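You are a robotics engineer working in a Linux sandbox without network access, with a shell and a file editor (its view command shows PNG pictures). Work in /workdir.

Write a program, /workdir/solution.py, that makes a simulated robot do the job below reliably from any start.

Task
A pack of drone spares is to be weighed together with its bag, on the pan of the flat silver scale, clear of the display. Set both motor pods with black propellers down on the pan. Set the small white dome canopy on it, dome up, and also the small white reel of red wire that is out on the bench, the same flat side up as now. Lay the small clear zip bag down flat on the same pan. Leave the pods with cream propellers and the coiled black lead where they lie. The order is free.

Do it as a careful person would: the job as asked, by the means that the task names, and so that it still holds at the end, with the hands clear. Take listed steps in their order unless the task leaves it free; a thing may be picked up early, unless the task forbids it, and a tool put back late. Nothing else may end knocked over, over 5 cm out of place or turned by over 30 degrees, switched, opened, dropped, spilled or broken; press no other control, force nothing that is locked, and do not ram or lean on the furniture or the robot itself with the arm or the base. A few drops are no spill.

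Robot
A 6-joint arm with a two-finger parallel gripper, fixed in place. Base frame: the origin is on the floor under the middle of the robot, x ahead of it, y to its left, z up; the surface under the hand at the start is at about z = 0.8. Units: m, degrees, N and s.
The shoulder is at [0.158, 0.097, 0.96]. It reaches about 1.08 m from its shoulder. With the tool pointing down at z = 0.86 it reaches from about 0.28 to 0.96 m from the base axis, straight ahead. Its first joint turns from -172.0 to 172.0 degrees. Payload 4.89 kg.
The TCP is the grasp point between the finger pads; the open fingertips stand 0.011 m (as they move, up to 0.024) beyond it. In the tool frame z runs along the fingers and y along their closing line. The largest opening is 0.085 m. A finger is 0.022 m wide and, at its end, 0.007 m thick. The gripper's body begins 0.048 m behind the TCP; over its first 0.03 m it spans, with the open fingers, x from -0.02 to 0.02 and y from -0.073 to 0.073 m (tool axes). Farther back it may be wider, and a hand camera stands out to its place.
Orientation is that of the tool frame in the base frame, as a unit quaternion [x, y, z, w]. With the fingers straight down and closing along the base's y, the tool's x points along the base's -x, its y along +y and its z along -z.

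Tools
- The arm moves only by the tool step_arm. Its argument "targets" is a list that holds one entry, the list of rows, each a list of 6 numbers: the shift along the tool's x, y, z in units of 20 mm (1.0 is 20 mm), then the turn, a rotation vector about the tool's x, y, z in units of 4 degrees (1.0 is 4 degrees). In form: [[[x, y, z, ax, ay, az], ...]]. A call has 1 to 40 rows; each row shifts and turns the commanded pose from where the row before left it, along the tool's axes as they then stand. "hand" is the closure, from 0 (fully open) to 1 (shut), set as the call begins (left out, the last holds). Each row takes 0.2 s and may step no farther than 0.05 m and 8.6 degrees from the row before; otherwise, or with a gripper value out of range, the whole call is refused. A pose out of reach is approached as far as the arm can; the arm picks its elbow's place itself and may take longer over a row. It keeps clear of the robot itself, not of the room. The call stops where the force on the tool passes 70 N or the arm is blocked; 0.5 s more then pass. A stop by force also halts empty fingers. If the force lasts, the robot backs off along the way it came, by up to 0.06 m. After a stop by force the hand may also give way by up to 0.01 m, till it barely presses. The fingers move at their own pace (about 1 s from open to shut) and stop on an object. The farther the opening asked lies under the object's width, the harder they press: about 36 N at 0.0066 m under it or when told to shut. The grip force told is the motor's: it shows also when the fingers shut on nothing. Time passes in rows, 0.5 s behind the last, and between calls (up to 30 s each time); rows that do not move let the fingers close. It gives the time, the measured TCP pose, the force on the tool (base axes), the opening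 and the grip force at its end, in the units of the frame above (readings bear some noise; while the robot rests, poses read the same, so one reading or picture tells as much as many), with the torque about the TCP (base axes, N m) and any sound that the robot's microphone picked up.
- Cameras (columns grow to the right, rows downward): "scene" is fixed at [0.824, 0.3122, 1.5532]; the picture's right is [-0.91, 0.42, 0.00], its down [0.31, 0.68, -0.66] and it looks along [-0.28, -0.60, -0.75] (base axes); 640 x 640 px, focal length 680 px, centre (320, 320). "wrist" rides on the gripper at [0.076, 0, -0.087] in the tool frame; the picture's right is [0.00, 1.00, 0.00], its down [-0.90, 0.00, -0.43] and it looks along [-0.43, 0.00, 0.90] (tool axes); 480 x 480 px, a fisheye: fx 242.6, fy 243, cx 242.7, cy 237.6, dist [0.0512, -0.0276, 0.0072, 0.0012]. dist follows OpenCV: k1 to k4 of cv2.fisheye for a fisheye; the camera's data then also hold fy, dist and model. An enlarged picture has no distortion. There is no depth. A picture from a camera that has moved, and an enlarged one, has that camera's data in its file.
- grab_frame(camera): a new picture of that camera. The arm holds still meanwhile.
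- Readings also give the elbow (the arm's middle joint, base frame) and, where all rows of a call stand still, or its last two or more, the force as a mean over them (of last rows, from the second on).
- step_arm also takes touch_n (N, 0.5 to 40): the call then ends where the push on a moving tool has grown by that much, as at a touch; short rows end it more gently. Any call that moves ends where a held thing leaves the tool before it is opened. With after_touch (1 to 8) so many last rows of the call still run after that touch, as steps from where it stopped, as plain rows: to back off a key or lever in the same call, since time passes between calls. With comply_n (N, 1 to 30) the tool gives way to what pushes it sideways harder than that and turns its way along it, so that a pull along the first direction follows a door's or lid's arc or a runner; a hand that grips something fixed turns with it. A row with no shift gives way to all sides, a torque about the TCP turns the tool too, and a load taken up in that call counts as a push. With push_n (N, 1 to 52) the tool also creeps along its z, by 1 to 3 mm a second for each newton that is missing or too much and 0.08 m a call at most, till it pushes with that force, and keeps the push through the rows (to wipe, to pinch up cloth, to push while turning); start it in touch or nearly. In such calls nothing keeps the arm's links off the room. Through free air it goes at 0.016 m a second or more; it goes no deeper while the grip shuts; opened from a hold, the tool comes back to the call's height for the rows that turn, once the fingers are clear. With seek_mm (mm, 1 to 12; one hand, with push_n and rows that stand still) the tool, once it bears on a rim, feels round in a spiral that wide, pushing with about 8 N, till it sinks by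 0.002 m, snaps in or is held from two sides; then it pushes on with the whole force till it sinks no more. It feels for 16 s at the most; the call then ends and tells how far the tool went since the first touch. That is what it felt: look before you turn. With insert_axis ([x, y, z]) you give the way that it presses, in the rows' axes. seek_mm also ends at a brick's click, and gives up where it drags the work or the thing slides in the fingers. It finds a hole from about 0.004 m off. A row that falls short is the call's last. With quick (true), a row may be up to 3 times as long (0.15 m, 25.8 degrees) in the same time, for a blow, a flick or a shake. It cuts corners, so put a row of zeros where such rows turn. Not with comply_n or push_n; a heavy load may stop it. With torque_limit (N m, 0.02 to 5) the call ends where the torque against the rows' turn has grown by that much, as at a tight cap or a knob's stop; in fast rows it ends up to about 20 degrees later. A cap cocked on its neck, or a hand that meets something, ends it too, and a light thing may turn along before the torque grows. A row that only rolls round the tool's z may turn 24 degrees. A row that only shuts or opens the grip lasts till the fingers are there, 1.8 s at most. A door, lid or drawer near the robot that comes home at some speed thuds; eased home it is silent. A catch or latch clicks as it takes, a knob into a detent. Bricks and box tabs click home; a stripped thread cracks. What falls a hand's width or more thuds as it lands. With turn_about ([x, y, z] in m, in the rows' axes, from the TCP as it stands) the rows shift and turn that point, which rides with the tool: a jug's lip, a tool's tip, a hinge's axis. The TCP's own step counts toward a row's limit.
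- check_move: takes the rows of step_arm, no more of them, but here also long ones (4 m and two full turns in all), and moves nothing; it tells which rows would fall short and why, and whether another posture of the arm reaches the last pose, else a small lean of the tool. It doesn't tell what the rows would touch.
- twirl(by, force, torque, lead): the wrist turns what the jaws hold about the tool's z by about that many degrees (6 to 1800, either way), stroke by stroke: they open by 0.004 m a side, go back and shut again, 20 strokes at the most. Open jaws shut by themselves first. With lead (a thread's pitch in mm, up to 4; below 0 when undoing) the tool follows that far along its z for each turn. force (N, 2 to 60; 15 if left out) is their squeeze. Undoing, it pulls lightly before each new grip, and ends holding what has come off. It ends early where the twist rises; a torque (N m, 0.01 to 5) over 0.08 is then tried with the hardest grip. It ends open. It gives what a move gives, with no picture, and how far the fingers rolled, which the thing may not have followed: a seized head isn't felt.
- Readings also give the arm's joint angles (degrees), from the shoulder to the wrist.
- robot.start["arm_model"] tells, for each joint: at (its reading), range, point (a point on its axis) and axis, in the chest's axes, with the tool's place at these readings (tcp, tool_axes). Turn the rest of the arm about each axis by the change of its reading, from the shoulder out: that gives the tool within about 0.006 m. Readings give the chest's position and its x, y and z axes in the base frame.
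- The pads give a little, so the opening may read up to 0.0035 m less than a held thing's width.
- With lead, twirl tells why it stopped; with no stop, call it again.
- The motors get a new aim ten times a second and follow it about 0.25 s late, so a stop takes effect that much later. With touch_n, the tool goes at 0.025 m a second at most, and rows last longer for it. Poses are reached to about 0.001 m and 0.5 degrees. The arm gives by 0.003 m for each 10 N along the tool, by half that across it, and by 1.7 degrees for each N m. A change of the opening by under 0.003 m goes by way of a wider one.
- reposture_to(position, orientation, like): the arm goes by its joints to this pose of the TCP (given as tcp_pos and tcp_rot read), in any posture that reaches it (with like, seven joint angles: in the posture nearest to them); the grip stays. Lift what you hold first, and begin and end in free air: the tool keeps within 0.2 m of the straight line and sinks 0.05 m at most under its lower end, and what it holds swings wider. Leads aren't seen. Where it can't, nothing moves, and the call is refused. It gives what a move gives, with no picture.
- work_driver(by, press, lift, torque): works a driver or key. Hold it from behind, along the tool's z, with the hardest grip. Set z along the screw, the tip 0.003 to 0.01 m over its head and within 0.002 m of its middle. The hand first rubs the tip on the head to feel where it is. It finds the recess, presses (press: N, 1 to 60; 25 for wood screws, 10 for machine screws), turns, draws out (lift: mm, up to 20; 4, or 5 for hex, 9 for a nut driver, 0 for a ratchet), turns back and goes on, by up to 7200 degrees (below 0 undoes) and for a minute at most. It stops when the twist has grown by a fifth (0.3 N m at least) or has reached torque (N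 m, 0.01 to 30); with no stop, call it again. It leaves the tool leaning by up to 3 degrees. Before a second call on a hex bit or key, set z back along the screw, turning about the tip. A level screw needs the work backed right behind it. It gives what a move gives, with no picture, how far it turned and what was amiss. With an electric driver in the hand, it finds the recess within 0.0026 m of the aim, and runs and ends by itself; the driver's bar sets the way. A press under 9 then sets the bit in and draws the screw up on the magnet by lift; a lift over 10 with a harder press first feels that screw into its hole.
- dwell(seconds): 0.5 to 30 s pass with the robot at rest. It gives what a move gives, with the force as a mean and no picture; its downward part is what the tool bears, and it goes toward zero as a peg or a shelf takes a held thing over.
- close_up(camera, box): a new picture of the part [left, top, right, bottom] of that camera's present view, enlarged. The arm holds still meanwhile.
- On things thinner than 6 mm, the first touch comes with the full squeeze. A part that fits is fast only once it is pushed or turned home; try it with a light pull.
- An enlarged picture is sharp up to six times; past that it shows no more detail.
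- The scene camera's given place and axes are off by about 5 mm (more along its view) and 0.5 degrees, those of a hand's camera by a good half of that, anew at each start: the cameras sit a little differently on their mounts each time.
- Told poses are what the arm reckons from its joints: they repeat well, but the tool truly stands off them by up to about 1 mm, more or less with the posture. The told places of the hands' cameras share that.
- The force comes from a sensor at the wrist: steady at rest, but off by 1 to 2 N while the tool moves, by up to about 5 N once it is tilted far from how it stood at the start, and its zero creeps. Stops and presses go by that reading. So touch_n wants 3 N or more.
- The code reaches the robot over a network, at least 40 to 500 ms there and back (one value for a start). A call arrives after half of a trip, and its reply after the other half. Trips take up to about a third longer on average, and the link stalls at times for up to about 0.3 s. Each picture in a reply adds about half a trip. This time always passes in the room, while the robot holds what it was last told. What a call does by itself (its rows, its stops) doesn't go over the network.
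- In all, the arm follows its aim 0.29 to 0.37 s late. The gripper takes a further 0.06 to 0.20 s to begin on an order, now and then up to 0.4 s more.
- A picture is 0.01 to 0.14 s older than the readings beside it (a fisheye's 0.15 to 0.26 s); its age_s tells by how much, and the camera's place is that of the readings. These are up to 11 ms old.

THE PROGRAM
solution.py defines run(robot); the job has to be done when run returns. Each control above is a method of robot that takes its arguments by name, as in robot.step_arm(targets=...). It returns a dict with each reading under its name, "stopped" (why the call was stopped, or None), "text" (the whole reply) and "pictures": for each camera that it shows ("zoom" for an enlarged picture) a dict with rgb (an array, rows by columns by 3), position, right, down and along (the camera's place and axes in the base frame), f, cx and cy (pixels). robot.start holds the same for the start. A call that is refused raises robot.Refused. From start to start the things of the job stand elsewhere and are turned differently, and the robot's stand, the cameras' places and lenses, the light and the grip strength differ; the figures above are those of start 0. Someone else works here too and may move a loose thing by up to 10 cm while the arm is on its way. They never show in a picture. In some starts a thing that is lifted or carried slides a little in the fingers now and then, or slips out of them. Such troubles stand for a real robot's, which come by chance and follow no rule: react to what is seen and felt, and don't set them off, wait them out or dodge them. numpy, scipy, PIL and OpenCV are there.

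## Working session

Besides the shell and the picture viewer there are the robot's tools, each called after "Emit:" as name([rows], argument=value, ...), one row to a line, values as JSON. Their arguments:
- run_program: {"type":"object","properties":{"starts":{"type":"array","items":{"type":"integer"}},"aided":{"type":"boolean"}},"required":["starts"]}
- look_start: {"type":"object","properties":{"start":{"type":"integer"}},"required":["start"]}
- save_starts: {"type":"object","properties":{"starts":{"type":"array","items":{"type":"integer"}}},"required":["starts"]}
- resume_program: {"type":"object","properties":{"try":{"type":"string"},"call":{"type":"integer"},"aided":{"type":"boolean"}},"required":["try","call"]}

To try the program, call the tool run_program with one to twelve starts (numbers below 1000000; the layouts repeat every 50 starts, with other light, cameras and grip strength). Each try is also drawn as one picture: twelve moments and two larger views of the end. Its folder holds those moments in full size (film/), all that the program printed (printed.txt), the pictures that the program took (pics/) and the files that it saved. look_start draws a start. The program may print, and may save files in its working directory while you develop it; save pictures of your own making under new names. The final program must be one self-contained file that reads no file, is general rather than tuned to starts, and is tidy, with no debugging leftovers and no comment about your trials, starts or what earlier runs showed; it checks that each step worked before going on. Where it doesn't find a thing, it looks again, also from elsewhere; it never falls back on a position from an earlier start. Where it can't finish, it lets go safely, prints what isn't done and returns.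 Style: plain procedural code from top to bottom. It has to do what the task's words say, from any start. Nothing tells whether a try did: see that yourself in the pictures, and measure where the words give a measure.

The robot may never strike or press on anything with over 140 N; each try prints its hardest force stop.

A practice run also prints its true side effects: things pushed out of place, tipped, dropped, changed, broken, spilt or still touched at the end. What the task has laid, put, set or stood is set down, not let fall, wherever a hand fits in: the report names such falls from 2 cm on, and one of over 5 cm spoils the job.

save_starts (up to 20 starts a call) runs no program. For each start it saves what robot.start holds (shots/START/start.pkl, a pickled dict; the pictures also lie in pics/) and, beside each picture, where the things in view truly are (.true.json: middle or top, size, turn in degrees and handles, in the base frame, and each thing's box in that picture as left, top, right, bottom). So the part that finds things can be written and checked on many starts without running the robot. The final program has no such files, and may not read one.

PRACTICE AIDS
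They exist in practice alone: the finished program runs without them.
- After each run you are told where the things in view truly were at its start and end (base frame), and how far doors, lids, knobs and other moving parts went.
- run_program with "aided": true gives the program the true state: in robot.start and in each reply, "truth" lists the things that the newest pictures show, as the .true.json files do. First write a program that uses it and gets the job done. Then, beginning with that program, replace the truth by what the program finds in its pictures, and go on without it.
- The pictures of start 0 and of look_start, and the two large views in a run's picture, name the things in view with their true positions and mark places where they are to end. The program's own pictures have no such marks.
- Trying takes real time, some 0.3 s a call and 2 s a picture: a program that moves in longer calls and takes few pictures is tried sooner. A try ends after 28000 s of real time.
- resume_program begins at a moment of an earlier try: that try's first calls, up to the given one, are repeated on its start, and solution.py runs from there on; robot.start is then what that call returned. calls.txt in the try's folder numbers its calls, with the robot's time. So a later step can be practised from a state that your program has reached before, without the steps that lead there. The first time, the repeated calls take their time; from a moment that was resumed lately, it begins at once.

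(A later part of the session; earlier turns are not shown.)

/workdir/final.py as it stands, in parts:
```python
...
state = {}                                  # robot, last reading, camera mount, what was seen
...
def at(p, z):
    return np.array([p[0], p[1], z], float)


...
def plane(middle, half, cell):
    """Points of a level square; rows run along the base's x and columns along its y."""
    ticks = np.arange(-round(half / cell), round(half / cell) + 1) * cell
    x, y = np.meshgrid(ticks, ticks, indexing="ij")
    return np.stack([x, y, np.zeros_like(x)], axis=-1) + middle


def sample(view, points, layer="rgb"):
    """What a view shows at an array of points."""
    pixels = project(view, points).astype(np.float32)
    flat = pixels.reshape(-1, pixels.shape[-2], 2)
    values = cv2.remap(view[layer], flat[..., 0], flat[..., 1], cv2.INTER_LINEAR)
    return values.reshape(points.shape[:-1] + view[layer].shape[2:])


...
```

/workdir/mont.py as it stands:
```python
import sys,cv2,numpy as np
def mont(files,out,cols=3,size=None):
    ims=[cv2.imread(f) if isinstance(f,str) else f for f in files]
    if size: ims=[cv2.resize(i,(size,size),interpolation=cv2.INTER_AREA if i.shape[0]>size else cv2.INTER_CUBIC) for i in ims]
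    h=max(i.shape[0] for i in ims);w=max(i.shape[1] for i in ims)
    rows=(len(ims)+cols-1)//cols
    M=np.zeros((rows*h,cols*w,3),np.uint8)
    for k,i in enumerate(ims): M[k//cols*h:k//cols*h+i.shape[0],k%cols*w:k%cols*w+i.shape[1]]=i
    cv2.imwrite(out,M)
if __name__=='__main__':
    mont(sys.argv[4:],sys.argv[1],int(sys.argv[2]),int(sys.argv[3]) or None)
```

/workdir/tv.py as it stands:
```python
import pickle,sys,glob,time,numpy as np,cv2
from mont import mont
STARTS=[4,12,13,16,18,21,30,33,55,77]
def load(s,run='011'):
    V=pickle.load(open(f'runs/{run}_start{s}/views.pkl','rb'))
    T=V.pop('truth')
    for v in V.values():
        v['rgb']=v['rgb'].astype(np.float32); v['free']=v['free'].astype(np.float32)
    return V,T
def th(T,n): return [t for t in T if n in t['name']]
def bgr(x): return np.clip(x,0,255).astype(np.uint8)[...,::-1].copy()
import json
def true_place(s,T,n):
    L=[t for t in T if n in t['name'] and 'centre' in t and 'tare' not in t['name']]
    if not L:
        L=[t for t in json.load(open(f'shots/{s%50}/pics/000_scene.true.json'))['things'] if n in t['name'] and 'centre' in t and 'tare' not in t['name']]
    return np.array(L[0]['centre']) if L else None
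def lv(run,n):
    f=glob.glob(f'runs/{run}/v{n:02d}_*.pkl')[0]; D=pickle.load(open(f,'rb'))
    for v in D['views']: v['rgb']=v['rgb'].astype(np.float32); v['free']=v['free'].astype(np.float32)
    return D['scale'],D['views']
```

Emit:
run_program(starts=[0,1,2,3,4,13], aided=true)

```text
start 0: the program ran to its end; ended at 275 s after 150 calls; force stops 0; side effects: pod was pushed out of place; picture: runs/014_start0/film.png
truly, at the start (base frame, m): black anticlockwise motor pod middle [0.842, -0.026, 0.818], turned 178.0 degrees; bench scale pan top [0.578, -0.2, 0.818], turned -90.0 degrees; black anticlockwise motor pod middle [0.789, 0.016, 0.821], turned 87.0 degrees; drone canopy middle [0.818, -0.089, 0.809], turned -90.0 degrees; wire reel middle [0.551, -0.471, 0.811], turned 58.0 degrees; zip bag middle [0.567, -0.016, 0.804], its own corners [[0.522, 0.017, 0.805], [0.516, -0.041, 0.806], [0.61, -0.05, 0.804], [0.615, 0.008, 0.805]], 100% lying open; bench scale tare button middle [0.474, -0.255, 0.819], slid to -0.0 (shut 0.0, open 0.002); bench scale middle [0.56, -0.2, 0.809], turned -90.0 degrees; arm card middle [0.732, -0.174, 0.801], turned -88.0 degrees; throttle dial middle [0.8, -0.37, 0.852], turned to 0.0 degrees (shut 0.0, open 120.0); flight cell middle [0.718, -0.496, 0.804], turned -7.0 degrees; thrust stand middle [0.83, -0.33, 0.846], turned -90.0 degrees; micro plug middle [0.678, -0.044, 0.802], turned -93.0 degrees; thrust stand switch middle [0.866, -0.282, 0.841], turned to 0.0 degrees (shut 0.0, open 24.0); charging lead middle [0.707, -0.03, 0.801]; flight cell middle [0.71, -0.552, 0.804], turned 6.0 degrees
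truly, at the end (base frame, m): black anticlockwise motor pod middle [0.842, -0.025, 0.818], turned 172.0 degrees; bench scale pan top [0.578, -0.2, 0.818], turned -90.0 degrees; black anticlockwise motor pod middle [0.789, 0.016, 0.821], turned 87.0 degrees; drone canopy middle [0.548, -0.16, 0.827], turned -82.0 degrees; wire reel middle [0.551, -0.471, 0.811], turned 58.0 degrees; zip bag middle [0.567, -0.016, 0.804], its own corners [[0.522, 0.017, 0.805], [0.516, -0.041, 0.806], [0.61, -0.05, 0.804], [0.615, 0.008, 0.805]], 100% lying open; bench scale middle [0.56, -0.2, 0.809], turned -90.0 degrees; bench scale tare button middle [0.474, -0.255, 0.819], slid to -0.0 (shut 0.0, open 0.002); micro plug middle [0.678, -0.044, 0.802], turned -93.0 degrees; arm card middle [0.732, -0.174, 0.801], turned -88.0 degrees; charging lead middle [0.707, -0.03, 0.801]; USB plug middle [0.718, -0.026, 0.803], turned -124.0 degrees; white clockwise motor pod middle [0.776, -0.029, 0.819], turned -41.0 degrees; propeller middle [0.786, -0.015, 0.805], turned to 103.7 degrees (shut 0.0, open 360.0); arm card middle [0.697, 0.084, 0.804], turned 177.0 degrees; throttle dial middle [0.8, -0.37, 0.852], turned to 0.0 degrees (shut 0.0, open 120.0)
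truly, parts that move: bench scale tare button slides from 0 (shut) to 2 (open) mm: -0 at the start, -0 to -0 on the way, -0 at the end; throttle dial turns from 0 (shut) to 120 (open) degrees: 0 at the start, 0 to 0 on the way, 0 at the end; thrust stand switch turns from 0 (shut) to 24 (open) degrees: 0 at the start, 0 to 0 on the way, 0 at the end; propeller turns from 0 (shut) to 360 (open) degrees: 0 at the start, 0 to 0 on the way, 0 at the end; propeller turns from 0 (shut) to 360 (open) degrees: 0 at the start, 0 to 0 on the way, 0 at the end; propeller turns from 0 (shut) to 360 (open) degrees: 1.3 at the start, 1.3 to 1.3 on the way, 1.3 at the end; propeller turns from 0 (shut) to 360 (open) degrees: 0 at the start, 0 to 0 on the way, 0 at the end; propeller turns from 0 (shut) to 360 (open) degrees: 103.7 at the start, 103.7 to 103.7 on the way, 103.7 at the end
n0 sq 0.0400 lean 0 z0 19.9 f 0.1 0.5 gap 0.0403 F 0 h 0.045 | 0.0403 0.0403 0.0403 slid -4.9 gap 0.0403
n1 sq 0.0000 lean 0 z0 -0.2 f 1.0 6.9 gap 0.0000 F 28 h 0.050 | 0.0000 LOST z 0.065 None
n2 sq 0.0435 lean 17 z0 -0.0 f -0.3 1.5 gap 0.0468 F 13 h 0.050 | 0.0468 0.0468 0.0468 slid 0.0 gap 0.0468
n3 sq 0.0400 lean 0 z0 0.1 f 0.8 0.0 gap 0.0464 F 28 h 0.012 | 0.0464 0.0464 0.0464 slid -0.2 gap 0.0464
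n4 sq 0.0000 lean 0 z0 -0.1 f 0.8 2.5 gap 0.0464 F 36 h 0.012 | 0.0464 0.0464 0.0464 slid 0.3 gap 0.0464
n5 sq 0.0435 lean 0 z0 0.0 f 0.5 0.7 gap 0.0464 F 13 h 0.012 | 0.0464 0.0464 0.0464 slid -0.3 gap 0.0464
n6 sq 0.0400 lean 0 z0 0.0 f 1.3 0.2 gap 0.0468 F 28 h 0.050 | 0.0468 0.0468 0.0468 slid 0.0 gap 0.0468
n7 sq 0.0000 lean 0 z0 -0.1 f 1.6 4.0 gap 0.0464 F 35 h 0.050 | 0.0464 0.0464 0.0464 slid 0.0 gap 0.0464
n8 sq 0.0435 lean 0 z0 -0.1 f 0.9 3.3 gap 0.0464 F 13 h 0.050 | 0.0464 0.0464 0.0464 slid 0.1 gap 0.0464

start 1: the program ran to its end; ended at 331 s after 155 calls; force stops 0; side effects: none; picture: runs/014_start1/film.png
truly, at the start (base frame, m): black anticlockwise motor pod middle [0.942, -0.076, 0.818], turned 178.0 degrees; bench scale pan top [0.678, -0.25, 0.818], turned -90.0 degrees; black anticlockwise motor pod middle [0.889, -0.034, 0.821], turned 87.0 degrees; drone canopy middle [0.918, -0.139, 0.809], turned -90.0 degrees; wire reel middle [0.612, -0.392, 0.811], turned -9.0 degrees; zip bag middle [0.667, -0.066, 0.804], its own corners [[0.622, -0.033, 0.805], [0.616, -0.091, 0.806], [0.71, -0.1, 0.804], [0.715, -0.042, 0.805]], 100% lying open; bench scale tare button middle [0.574, -0.305, 0.819], slid to -0.0 (shut 0.0, open 0.002); bench scale middle [0.66, -0.25, 0.809], turned -90.0 degrees
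truly, at the end (base frame, m): black anticlockwise motor pod middle [0.942, -0.075, 0.818], turned 173.0 degrees; bench scale pan top [0.678, -0.25, 0.818], turned -90.0 degrees; black anticlockwise motor pod middle [0.889, -0.034, 0.821], turned 87.0 degrees; drone canopy middle [0.648, -0.21, 0.827], turned -90.0 degrees; wire reel middle [0.612, -0.392, 0.811], turned -9.0 degrees; zip bag middle [0.667, -0.066, 0.804], its own corners [[0.622, -0.033, 0.805], [0.616, -0.091, 0.806], [0.71, -0.1, 0.804], [0.715, -0.042, 0.805]], 100% lying open; bench scale middle [0.66, -0.25, 0.809], turned -90.0 degrees; bench scale tare button middle [0.574, -0.305, 0.819], slid to -0.0 (shut 0.0, open 0.002); arm card middle [0.832, -0.224, 0.801], turned -88.0 degrees; charging lead middle [0.807, -0.08, 0.801]; USB plug middle [0.818, -0.076, 0.803], turned -124.0 degrees; white clockwise motor pod middle [0.878, -0.098, 0.816], turned -63.0 degrees; propeller middle [0.886, -0.077, 0.821], turned to 0.0 degrees (shut 0.0, open 360.0); arm card middle [0.797, 0.034, 0.804], turned 177.0 degrees; throttle dial middle [0.9, -0.42, 0.852], turned to 0.0 degrees (shut 0.0, open 120.0); propeller middle [0.901, -0.016, 0.806], turned to 1.3 degrees (shut 0.0, open 360.0)
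truly, parts that move: bench scale tare button slides from 0 (shut) to 2 (open) mm: -0 at the start, -0 to -0 on the way, -0 at the end; propeller turns from 0 (shut) to 360 (open) degrees: 0 at the start, 0 to 0 on the way, 0 at the end; propeller turns from 0 (shut) to 360 (open) degrees: 1.3 at the start, 1.3 to 1.3 on the way, 1.3 at the end; thrust stand switch turns from 0 (shut) to 24 (open) degrees: 0 at the start, 0 to 0 on the way, 0 at the end; propeller turns from 0 (shut) to 360 (open) degrees: 0 at the start, 0 to 0 on the way, 0 at the end; propeller turns from 0 (shut) to 360 (open) degrees: 0 at the start, 0 to 0 on the way, 0 at the end; propeller turns from 0 (shut) to 360 (open) degrees: 0 at the start, 0 to 0 on the way, 0 at the end; propeller turns from 0 (shut) to 360 (open) degrees: 0 at the start, 0 to 0 on the way, 0 at the end
n0 sq 0.0435 lean 2 z0 0.8 f 1.1 3.0 gap 0.0473 F 9 h 0.045 | 0.0473 0.0473 0.0473 slid -0.3 gap 0.0473
n1 sq 0.0400 lean 0 z0 0.1 f 0.9 3.4 gap 0.0473 F 19 h 0.050 | 0.0473 0.0473 0.0473 slid 0.1 gap 0.0473
n2 sq 0.0000 lean 0 z0 0.1 f 1.2 3.3 gap 0.0473 F 19 h 0.050 | 0.0473 0.0473 0.0473 slid 0.0 gap 0.0473
n3 sq 0.0435 lean 0 z0 0.4 f 1.0 1.0 gap 0.0473 F 9 h 0.012 | 0.0473 0.0473 0.0473 slid -0.1 gap 0.0473
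n4 sq 0.0400 lean 0 z0 0.5 f 1.5 3.0 gap 0.0473 F 20 h 0.012 | 0.0473 0.0473 0.0473 slid 0.0 gap 0.0473
n5 sq 0.0000 lean 0 z0 0.4 f 1.9 2.8 gap 0.0473 F 20 h 0.012 | 0.0473 0.0473 0.0473 slid 0.0 gap 0.0473
n6 sq 0.0435 lean 0 z0 0.5 f 1.3 0.0 gap 0.0473 F 9 h 0.050 | 0.0473 0.0473 0.0473 slid -0.1 gap 0.0473
n7 sq 0.0400 lean 0 z0 0.3 f 1.3 0.0 gap 0.0473 F 19 h 0.050 | 0.0473 0.0473 0.0473 slid 0.2 gap 0.0473
n8 sq 0.0000 lean 0 z0 0.5 f 1.2 2.6 gap 0.0473 F 20 h 0.050 | 0.0473 0.0473 0.0473 slid -0.3 gap 0.0473

start 2: the program ran to its end; ended at 286 s after 155 calls; force stops 0; side effects: pod was pushed out of place; picture: runs/014_start2/film.png
truly, at the start (base frame, m): black anticlockwise motor pod middle [0.892, -0.126, 0.818], turned 178.0 degrees; bench scale pan top [0.628, -0.3, 0.818], turned -90.0 degrees; black anticlockwise motor pod middle [0.839, -0.084, 0.821], turned 87.0 degrees; drone canopy middle [0.868, -0.189, 0.809], turned -90.0 degrees; wire reel middle [0.566, -0.557, 0.811], turned 162.0 degrees; zip bag middle [0.616, -0.116, 0.804], its own corners [[0.572, -0.083, 0.805], [0.566, -0.141, 0.806], [0.66, -0.15, 0.804], [0.665, -0.092, 0.805]], 100% lying open; bench scale tare button middle [0.524, -0.355, 0.819], slid to -0.0 (shut 0.0, open 0.002); bench scale middle [0.61, -0.3, 0.809], turned -90.0 degrees
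truly, at the end (base frame, m): black anticlockwise motor pod middle [0.892, -0.125, 0.818], turned 172.0 degrees; bench scale pan top [0.628, -0.3, 0.818], turned -90.0 degrees; black anticlockwise motor pod middle [0.839, -0.084, 0.821], turned 87.0 degrees; drone canopy middle [0.598, -0.259, 0.827], turned -90.0 degrees; wire reel middle [0.566, -0.557, 0.811], turned 162.0 degrees; zip bag middle [0.616, -0.116, 0.804], its own corners [[0.572, -0.083, 0.805], [0.566, -0.141, 0.806], [0.66, -0.15, 0.804], [0.665, -0.092, 0.805]], 100% lying open; bench scale middle [0.61, -0.3, 0.809], turned -90.0 degrees; bench scale tare button middle [0.524, -0.355, 0.819], slid to -0.0 (shut 0.0, open 0.002); micro plug middle [0.728, -0.144, 0.802], turned -93.0 degrees; arm card middle [0.781, -0.275, 0.801], turned -88.0 degrees; charging lead middle [0.757, -0.13, 0.801]; USB plug middle [0.768, -0.126, 0.803], turned -124.0 degrees; white clockwise motor pod middle [0.821, -0.121, 0.82], turned 94.0 degrees; propeller middle [0.835, -0.113, 0.805], turned to 130.7 degrees (shut 0.0, open 360.0); arm card middle [0.747, -0.016, 0.804], turned 177.0 degrees; throttle dial middle [0.85, -0.47, 0.852], turned to 0.0 degrees (shut 0.0, open 120.0)
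truly, parts that move: bench scale tare button slides from 0 (shut) to 2 (open) mm: -0 at the start, -0 to -0 on the way, -0 at the end; propeller turns from 0 (shut) to 360 (open) degrees: 0 at the start, 0 to 0 on the way, 0 at the end; propeller turns from 0 (shut) to 360 (open) degrees: 0 at the start, 0 to 0.1 on the way, 0.1 at the end; propeller turns from 0 (shut) to 360 (open) degrees: 1.3 at the start, 1.3 to 1.3 on the way, 1.3 at the end; propeller turns from 0 (shut) to 360 (open) degrees: 0 at the start, 0 to 0 on the way, 0 at the end; propeller turns from 0 (shut) to 360 (open) degrees: 130.7 at the start, 130.7 to 130.7 on the way, 130.7 at the end; propeller turns from 0 (shut) to 360 (open) degrees: 0.1 at the start, 0.1 to 0.1 on the way, 0.1 at the end; propeller turns from 0 (shut) to 360 (open) degrees: 0.1 at the start, 0.1 to 0.1 on the way, 0.1 at the end
n0 sq 0.0000 lean 0 z0 0.2 f 0.8 2.2 gap 0.0468 F 34 h 0.045 | 0.0468 0.0468 0.0468 slid 0.1 gap 0.0468
n1 sq 0.0435 lean 0 z0 0.4 f 1.0 2.1 gap 0.0472 F 15 h 0.050 | 0.0472 0.0472 0.0472 slid 0.2 gap 0.0472
n2 sq 0.0400 lean 0 z0 0.4 f 1.6 2.9 gap 0.0468 F 34 h 0.050 | 0.0468 0.0468 0.0468 slid 0.0 gap 0.0468
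n3 sq 0.0000 lean 0 z0 0.4 f 1.0 0.0 gap 0.0468 F 34 h 0.012 | 0.0468 0.0468 0.0468 slid 0.0 gap 0.0468
n4 sq 0.0435 lean 0 z0 0.2 f 1.3 2.6 gap 0.0472 F 15 h 0.012 | 0.0472 0.0472 0.0472 slid 0.0 gap 0.0472
n5 sq 0.0400 lean 0 z0 0.1 f 1.1 0.5 gap 0.0468 F 33 h 0.012 | 0.0468 0.0468 0.0468 slid -0.1 gap 0.0468
n6 sq 0.0000 lean 0 z0 0.5 f 1.2 2.9 gap 0.0468 F 34 h 0.050 | 0.0468 0.0468 0.0468 slid -0.2 gap 0.0468
n7 sq 0.0435 lean 0 z0 0.3 f 0.9 0.3 gap 0.0472 F 17 h 0.050 | 0.0472 0.0472 0.0472 slid 0.0 gap 0.0472
n8 sq 0.0400 lean 0 z0 0.3 f 1.3 0.9 gap 0.0468 F 33 h 0.050 | 0.0468 0.0468 0.0468 slid -0.1 gap 0.0468

start 3: the program ran to its end; ended at 262 s after 155 calls; force stops 0; side effects: pod was pushed out of place; picture: runs/014_start3/film.png
truly, at the start (base frame, m): black anticlockwise motor pod middle [0.842, -0.026, 0.818], turned 178.0 degrees; bench scale pan top [0.578, -0.2, 0.818], turned -90.0 degrees; black anticlockwise motor pod middle [0.789, 0.016, 0.821], turned 87.0 degrees; drone canopy middle [0.818, -0.089, 0.809], turned -90.0 degrees; wire reel middle [0.577, -0.555, 0.811], turned -29.0 degrees; zip bag middle [0.567, -0.016, 0.804], its own corners [[0.522, 0.017, 0.805], [0.516, -0.041, 0.806], [0.61, -0.05, 0.804], [0.615, 0.008, 0.805]], 100% lying open; arm card middle [0.697, 0.084, 0.804], turned 177.0 degrees; flight hub middle [0.75, 0.3, 0.809], turned -90.0 degrees; guide cover middle [0.76, 0.091, 0.803], turned to -0.0 degrees (shut 0.0, open 178.0); build guide middle [0.76, 0.091, 0.802], turned -86.0 degrees
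truly, at the end (base frame, m): black anticlockwise motor pod middle [0.842, -0.025, 0.818], turned 175.0 degrees; bench scale pan top [0.578, -0.2, 0.818], turned -90.0 degrees; drone canopy middle [0.547, -0.161, 0.827], turned -90.0 degrees; wire reel middle [0.577, -0.555, 0.811], turned -29.0 degrees; zip bag middle [0.567, -0.016, 0.804], its own corners [[0.522, 0.017, 0.805], [0.516, -0.041, 0.806], [0.61, -0.05, 0.804], [0.615, 0.008, 0.805]], 100% lying open; bench scale middle [0.56, -0.2, 0.809], turned -90.0 degrees; bench scale tare button middle [0.474, -0.255, 0.819], slid to -0.0 (shut 0.0, open 0.002); arm card middle [0.732, -0.174, 0.801], turned -88.0 degrees; charging lead middle [0.707, -0.03, 0.801]; white clockwise motor pod middle [0.771, -0.021, 0.82], turned 93.0 degrees; propeller middle [0.786, -0.013, 0.805], turned to 131.0 degrees (shut 0.0, open 360.0); arm card middle [0.697, 0.084, 0.804], turned 177.0 degrees; throttle dial middle [0.8, -0.37, 0.852], turned to 0.0 degrees (shut 0.0, open 120.0); propeller middle [0.847, -0.043, 0.805], turned to 0.1 degrees (shut 0.0, open 360.0); thrust stand middle [0.83, -0.33, 0.846], turned -90.0 degrees; thrust stand switch middle [0.866, -0.282, 0.841], turned to 0.0 degrees (shut 0.0, open 24.0)
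truly, parts that move: guide cover turns from 0 (shut) to 178 (open) degrees: -0 at the start, -0 to -0 on the way, -0 at the end; propeller turns from 0 (shut) to 360 (open) degrees: 1.3 at the start, 1.3 to 1.3 on the way, 1.3 at the end; thrust stand switch turns from 0 (shut) to 24 (open) degrees: 0 at the start, 0 to 0 on the way, 0 at the end; propeller turns from 0 (shut) to 360 (open) degrees: 0 at the start, 0 to 0 on the way, 0 at the end; propeller turns from 0 (shut) to 360 (open) degrees: 0 at the start, 0 to 0 on the way, 0 at the end; propeller turns from 0 (shut) to 360 (open) degrees: 131 at the start, 131 to 131 on the way, 131 at the end; bench scale tare button slides from 0 (shut) to 2 (open) mm: -0 at the start, -0 to -0 on the way, -0 at the end; propeller turns from 0 (shut) to 360 (open) degrees: 131 at the start, 131 to 131 on the way, 131 at the end
n0 sq 0.0400 lean 0 z0 0.4 f 0.4 0.5 gap 0.0467 F 38 h 0.045 | 0.0467 0.0467 0.0467 slid -0.1 gap 0.0467
n1 sq 0.0000 lean 0 z0 0.6 f -0.2 2.4 gap 0.0467 F 38 h 0.050 | 0.0467 0.0467 0.0467 slid 0.0 gap 0.0467
n2 sq 0.0435 lean 0 z0 0.2 f 0.5 2.8 gap 0.0471 F 18 h 0.050 | 0.0471 0.0471 0.0471 slid 0.0 gap 0.0471
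n3 sq 0.0400 lean 0 z0 0.5 f 0.2 -0.2 gap 0.0467 F 38 h 0.012 | 0.0467 0.0467 0.0467 slid -0.3 gap 0.0467
n4 sq 0.0000 lean 0 z0 0.3 f 0.6 0.0 gap 0.0467 F 38 h 0.012 | 0.0467 0.0467 0.0467 slid 0.0 gap 0.0467
n5 sq 0.0435 lean 0 z0 0.2 f 0.4 -0.1 gap 0.0471 F 20 h 0.012 | 0.0471 0.0471 0.0471 slid -0.2 gap 0.0471
n6 sq 0.0400 lean 0 z0 0.4 f 0.6 0.3 gap 0.0467 F 38 h 0.050 | 0.0467 0.0467 0.0467 slid 0.3 gap 0.0467
n7 sq 0.0000 lean 0 z0 0.3 f 0.4 0.0 gap 0.0467 F 38 h 0.050 | 0.0467 0.0467 0.0467 slid -0.2 gap 0.0467
n8 sq 0.0435 lean 0 z0 0.3 f 0.6 2.8 gap 0.0471 F 17 h 0.050 | 0.0471 0.0471 0.0471 slid 0.0 gap 0.0471

start 4: the program ran to its end; ended at 302 s after 154 calls; force stops 0; side effects: none; picture: runs/014_start4/film.png
truly, at the start (base frame, m): black anticlockwise motor pod middle [0.942, -0.076, 0.818], turned 178.0 degrees; bench scale pan top [0.678, -0.25, 0.818], turned -90.0 degrees; black anticlockwise motor pod middle [0.889, -0.034, 0.821], turned 87.0 degrees; drone canopy middle [1.02, -0.04, 0.809], turned 95.0 degrees; wire reel middle [0.681, -0.388, 0.811], turned -163.0 degrees; zip bag middle [0.666, -0.067, 0.804], its own corners [[0.622, -0.033, 0.805], [0.616, -0.091, 0.806], [0.71, -0.1, 0.804], [0.715, -0.042, 0.805]], 100% lying open; bench scale tare button middle [0.574, -0.305, 0.819], slid to -0.0 (shut 0.0, open 0.002); bench scale middle [0.66, -0.25, 0.809], turned -90.0 degrees
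truly, at the end (base frame, m): black anticlockwise motor pod middle [0.942, -0.076, 0.818], turned 178.0 degrees; bench scale pan top [0.678, -0.25, 0.818], turned -90.0 degrees; black anticlockwise motor pod middle [0.889, -0.034, 0.821], turned 87.0 degrees; drone canopy middle [0.648, -0.211, 0.827], turned 97.0 degrees; wire reel middle [0.681, -0.388, 0.811], turned -163.0 degrees; zip bag middle [0.666, -0.067, 0.804], its own corners [[0.622, -0.033, 0.805], [0.616, -0.091, 0.806], [0.71, -0.1, 0.804], [0.715, -0.042, 0.805]], 100% lying open; bench scale middle [0.66, -0.25, 0.809], turned -90.0 degrees; bench scale tare button middle [0.574, -0.305, 0.819], slid to -0.0 (shut 0.0, open 0.002); micro plug middle [0.778, -0.094, 0.802], turned -93.0 degrees; arm card middle [0.831, -0.225, 0.801], turned -88.0 degrees; charging lead middle [0.807, -0.08, 0.801]; USB plug middle [0.818, -0.076, 0.803], turned -124.0 degrees; white clockwise motor pod middle [0.878, -0.098, 0.816], turned -63.0 degrees; propeller middle [0.886, -0.077, 0.821], turned to 0.0 degrees (shut 0.0, open 360.0); arm card middle [0.797, 0.034, 0.804], turned 177.0 degrees; throttle dial middle [0.9, -0.42, 0.852], turned to 0.0 degrees (shut 0.0, open 120.0)
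truly, parts that move: bench scale tare button slides from 0 (shut) to 2 (open) mm: -0 at the start, -0 to -0 on the way, -0 at the end; propeller turns from 0 (shut) to 360 (open) degrees: 0 at the start, 0 to 0 on the way, 0 at the end; propeller turns from 0 (shut) to 360 (open) degrees: 0 at the start, 0 to 0 on the way, 0 at the end; propeller turns from 0 (shut) to 360 (open) degrees: 1.3 at the start, 1.3 to 1.3 on the way, 1.3 at the end; propeller turns from 0 (shut) to 360 (open) degrees: 0 at the start, 0 to 0 on the way, 0 at the end; propeller turns from 0 (shut) to 360 (open) degrees: 0 at the start, 0 to 0 on the way, 0 at the end; throttle dial turns from 0 (shut) to 120 (open) degrees: 0 at the start, 0 to 0 on the way, 0 at the end; thrust stand switch turns from 0 (shut) to 24 (open) degrees: 0 at the start, 0 to 0 on the way, 0 at the end
n0 sq 0.0435 lean 23 z0 -0.4 f 2.4 1.3 gap 0.0467 F 12 h 0.045 | 0.0467 0.0467 0.0467 slid 0.1 gap 0.0467
n1 sq 0.0400 lean 0 z0 0.0 f 0.7 2.1 gap 0.0467 F 28 h 0.050 | 0.0467 0.0467 0.0467 slid -0.3 gap 0.0467
n2 sq 0.0000 lean 0 z0 -0.2 f 0.9 1.8 gap 0.0467 F 32 h 0.050 | 0.0467 0.0467 0.0467 slid 0.1 gap 0.0467
n3 sq 0.0435 lean 0 z0 0.0 f 0.8 2.2 gap 0.0467 F 13 h 0.012 | 0.0467 0.0467 0.0467 slid -0.1 gap 0.0467
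n4 sq 0.0400 lean 0 z0 0.2 f 0.4 0.0 gap 0.0467 F 26 h 0.012 | 0.0467 0.0467 0.0467 slid 0.0 gap 0.0467
n5 sq 0.0000 lean 0 z0 -0.1 f 0.7 2.2 gap 0.0467 F 32 h 0.012 | 0.0467 0.0467 0.0467 slid 0.0 gap 0.0467
n6 sq 0.0435 lean 0 z0 -0.1 f 0.8 1.8 gap 0.0467 F 12 h 0.050 | 0.0467 0.0467 0.0467 slid 0.1 gap 0.0467
n7 sq 0.0400 lean 0 z0 -0.1 f 0.5 -0.8 gap 0.0467 F 25 h 0.050 | 0.0467 0.0467 0.0467 slid 0.2 gap 0.0467
n8 sq 0.0000 lean 0 z0 0.0 f 0.7 2.2 gap 0.0467 F 33 h 0.050 | 0.0467 0.0464 0.0464 slid 0.0 gap 0.0464

start 13: the program ran to its end; ended at 269 s after 154 calls; force stops 0; side effects: none; picture: runs/014_start13/film.png
truly, at the start (base frame, m): black anticlockwise motor pod middle [0.892, -0.076, 0.818], turned 178.0 degrees; bench scale pan top [0.628, -0.25, 0.818], turned -90.0 degrees; black anticlockwise motor pod middle [0.839, -0.034, 0.821], turned 87.0 degrees; drone canopy middle [0.965, -0.107, 0.809], turned -94.0 degrees; wire reel middle [0.582, -0.546, 0.811], turned -152.0 degrees; zip bag middle [0.616, -0.066, 0.804], its own corners [[0.572, -0.033, 0.805], [0.566, -0.091, 0.806], [0.66, -0.1, 0.804], [0.665, -0.042, 0.805]], 100% lying open; arm card middle [0.747, 0.034, 0.804], turned 177.0 degrees; guide cover middle [0.81, 0.04, 0.803], turned to -0.0 degrees (shut 0.0, open 178.0); charging lead middle [0.757, -0.08, 0.801]; build guide middle [0.81, 0.04, 0.802], turned -86.0 degrees; USB plug middle [0.768, -0.076, 0.803], turned -124.0 degrees; parts list middle [0.815, 0.039, 0.8], its own corners [[0.737, 0.087, 0.8], [0.744, -0.02, 0.8], [0.894, -0.01, 0.8], [0.886, 0.098, 0.8]], 100% lying open; arm card middle [0.841, 0.031, 0.806], turned 180.0 degrees; arm card middle [0.847, 0.041, 0.804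], turned -180.0 degrees; white clockwise motor pod middle [0.828, -0.098, 0.816], turned -63.0 degrees; propeller middle [0.851, -0.016, 0.806], turned to 1.3 degrees (shut 0.0, open 360.0)
truly, at the end (base frame, m): black anticlockwise motor pod middle [0.892, -0.076, 0.818], turned 178.0 degrees; bench scale pan top [0.628, -0.25, 0.818], turned -90.0 degrees; black anticlockwise motor pod middle [0.839, -0.034, 0.821], turned 87.0 degrees; drone canopy middle [0.598, -0.21, 0.827], turned -106.0 degrees; wire reel middle [0.582, -0.546, 0.811], turned -152.0 degrees; zip bag middle [0.616, -0.066, 0.804], its own corners [[0.572, -0.033, 0.805], [0.566, -0.091, 0.806], [0.66, -0.1, 0.804], [0.665, -0.042, 0.805]], 100% lying open; bench scale middle [0.61, -0.25, 0.809], turned -90.0 degrees; bench scale tare button middle [0.524, -0.305, 0.819], slid to -0.0 (shut 0.0, open 0.002); arm card middle [0.781, -0.225, 0.801], turned -88.0 degrees; charging lead middle [0.757, -0.08, 0.801]; USB plug middle [0.768, -0.076, 0.803], turned -124.0 degrees; white clockwise motor pod middle [0.828, -0.098, 0.816], turned -63.0 degrees; propeller middle [0.836, -0.077, 0.821], turned to 0.0 degrees (shut 0.0, open 360.0); arm card middle [0.747, 0.034, 0.804], turned 177.0 degrees; throttle dial middle [0.85, -0.42, 0.852], turned to 0.0 degrees (shut 0.0, open 120.0); propeller middle [0.851, -0.016, 0.806], turned to 1.3 degrees (shut 0.0, open 360.0)
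truly, parts that move: guide cover turns from 0 (shut) to 178 (open) degrees: -0 at the start, -0 to -0 on the way, -0 at the end; propeller turns from 0 (shut) to 360 (open) degrees: 1.3 at the start, 0 to 1.3 on the way, 0 at the end; propeller turns from 0 (shut) to 360 (open) degrees: 0 at the start, 0 to 0 on the way, 0 at the end; propeller turns from 0 (shut) to 360 (open) degrees: 1.3 at the start, 1.3 to 1.3 on the way, 1.3 at the end; thrust stand switch turns from 0 (shut) to 24 (open) degrees: 0 at the start, 0 to 0 on the way, 0 at the end; propeller turns from 0 (shut) to 360 (open) degrees: 0 at the start, 0 to 0 on the way, 0 at the end; propeller turns from 0 (shut) to 360 (open) degrees: 0 at the start, 0 to 0 on the way, 0 at the end; lamp switch turns from 0 (shut) to 24 (open) degrees: 24 at the start, 24 to 24 on the way, 24 at the end
n0 sq 0.0400 lean 20 z0 0.1 f 1.3 3.3 gap 0.0467 F 13 h 0.045 | 0.0467 0.0467 0.0467 slid 0.0 gap 0.0467
n1 sq 0.0000 lean 0 z0 0.1 f 0.7 0.6 gap 0.0467 F 22 h 0.050 | 0.0467 0.0467 0.0467 slid -0.1 gap 0.0467
n2 sq 0.0435 lean 0 z0 0.5 f 1.1 0.5 gap 0.0467 F 6 h 0.050 | 0.0467 0.0467 0.0467 slid 0.1 gap 0.0467
n3 sq 0.0400 lean 0 z0 0.1 f 1.1 0.2 gap 0.0467 F 12 h 0.012 | 0.0467 0.0467 0.0467 slid 0.1 gap 0.0467
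n4 sq 0.0000 lean 0 z0 0.1 f 0.8 0.7 gap 0.0467 F 21 h 0.012 | 0.0467 0.0467 0.0467 slid 0.1 gap 0.0467
n5 sq 0.0435 lean 0 z0 0.2 f 0.7 0.1 gap 0.0467 F 6 h 0.012 | 0.0467 0.0461 0.0461 slid 0.2 gap 0.0461
n6 sq 0.0400 lean 0 z0 0.2 f 0.7 2.8 gap 0.0461 F 13 h 0.050 | 0.0461 0.0461 0.0452 slid 0.1 gap 0.0452
n7 sq 0.0000 lean 0 z0 0.2 f 0.8 2.7 gap 0.0452 F 22 h 0.050 | 0.0452 0.0452 0.0452 slid 0.2 gap 0.0452
n8 sq 0.0435 lean 0 z0 0.2 f 0.8 2.9 gap 0.0452 F 4 h 0.050 | 0.0452 0.0452 0.0452 slid 0.0 gap 0.0452
```

```bash
cd /workdir && cat > t13.py <<'E'
from tv import *
import final as F
from final import *
ims=[]
for r,n in (('013_start0',8),('013_start12',6),('013_start13',9)):
    sc,V=lv(r,n); state['scale']=sc; state['first_joint']=np.array([0.,0.])
    print(r,n,V[0]['middle'])
    for v in V:
        im=bgr(sample(v,plane(at(V[0]['middle'],.8),.1,.0005)))[::-1,::-1].copy(); 
        for rr in (29,40,55): cv2.circle(im,(200,200),rr*2,(0,255,0),1)
        ims.append(im)
mont(ims,'v/a.png',3)
E
python3 t13.py; grep -n "canopy" runs/013_start12/printed.txt | cut -c1-150; grep -n still_there runs/013_start12/printed.txt
```

```text
013_start0 8 [ 0.81919749 -0.0886356   0.808     ]
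013_start12 6 [ 0.82028245 -0.19058196  0.808     ]
013_start13 9 [ 0.96481833 -0.10864021  0.808     ]
24:[161.9] candidates canopy [242, 111] 0.95 | [-56, -203] 0.68 | [70, -64] 0.46 | [433, -80] 0.40
25:[175.0] recognise v06 canopy: [0.8192, -0.1895, 0.807] fit 0.98 like 1.00 pan [241, 112] || next [0.8785, -0.1272, 0.807] fit 0.37 like 0.70 pan [3
32:[215.1] recognise v07 canopy: [0.5958, -0.3006, 0.825] fit 0.95 like 1.00 pan [17, 1] || next [0.5349, -0.3531, 0.825] fit 0.62 like 0.70 pan [-44,
56:[356.1] recognise v14 canopy: [0.5957, -0.3008, 0.825] fit 0.95 like 1.00 pan [17, 0] || next [0.5352, -0.3535, 0.825] fit 0.64 like 0.70 pan [-43,
6:[ 59.3] still_there True yaw -51 lean 0 turn 96
16:[120.7] still_there True yaw 10 lean 0 turn 80
26:[178.4] still_there True yaw -70 lean 0 turn 70
36:[234.8] still_there True yaw -7 lean 5 turn 97
46:[291.1] still_there True yaw -71 lean 1 turn -19
```

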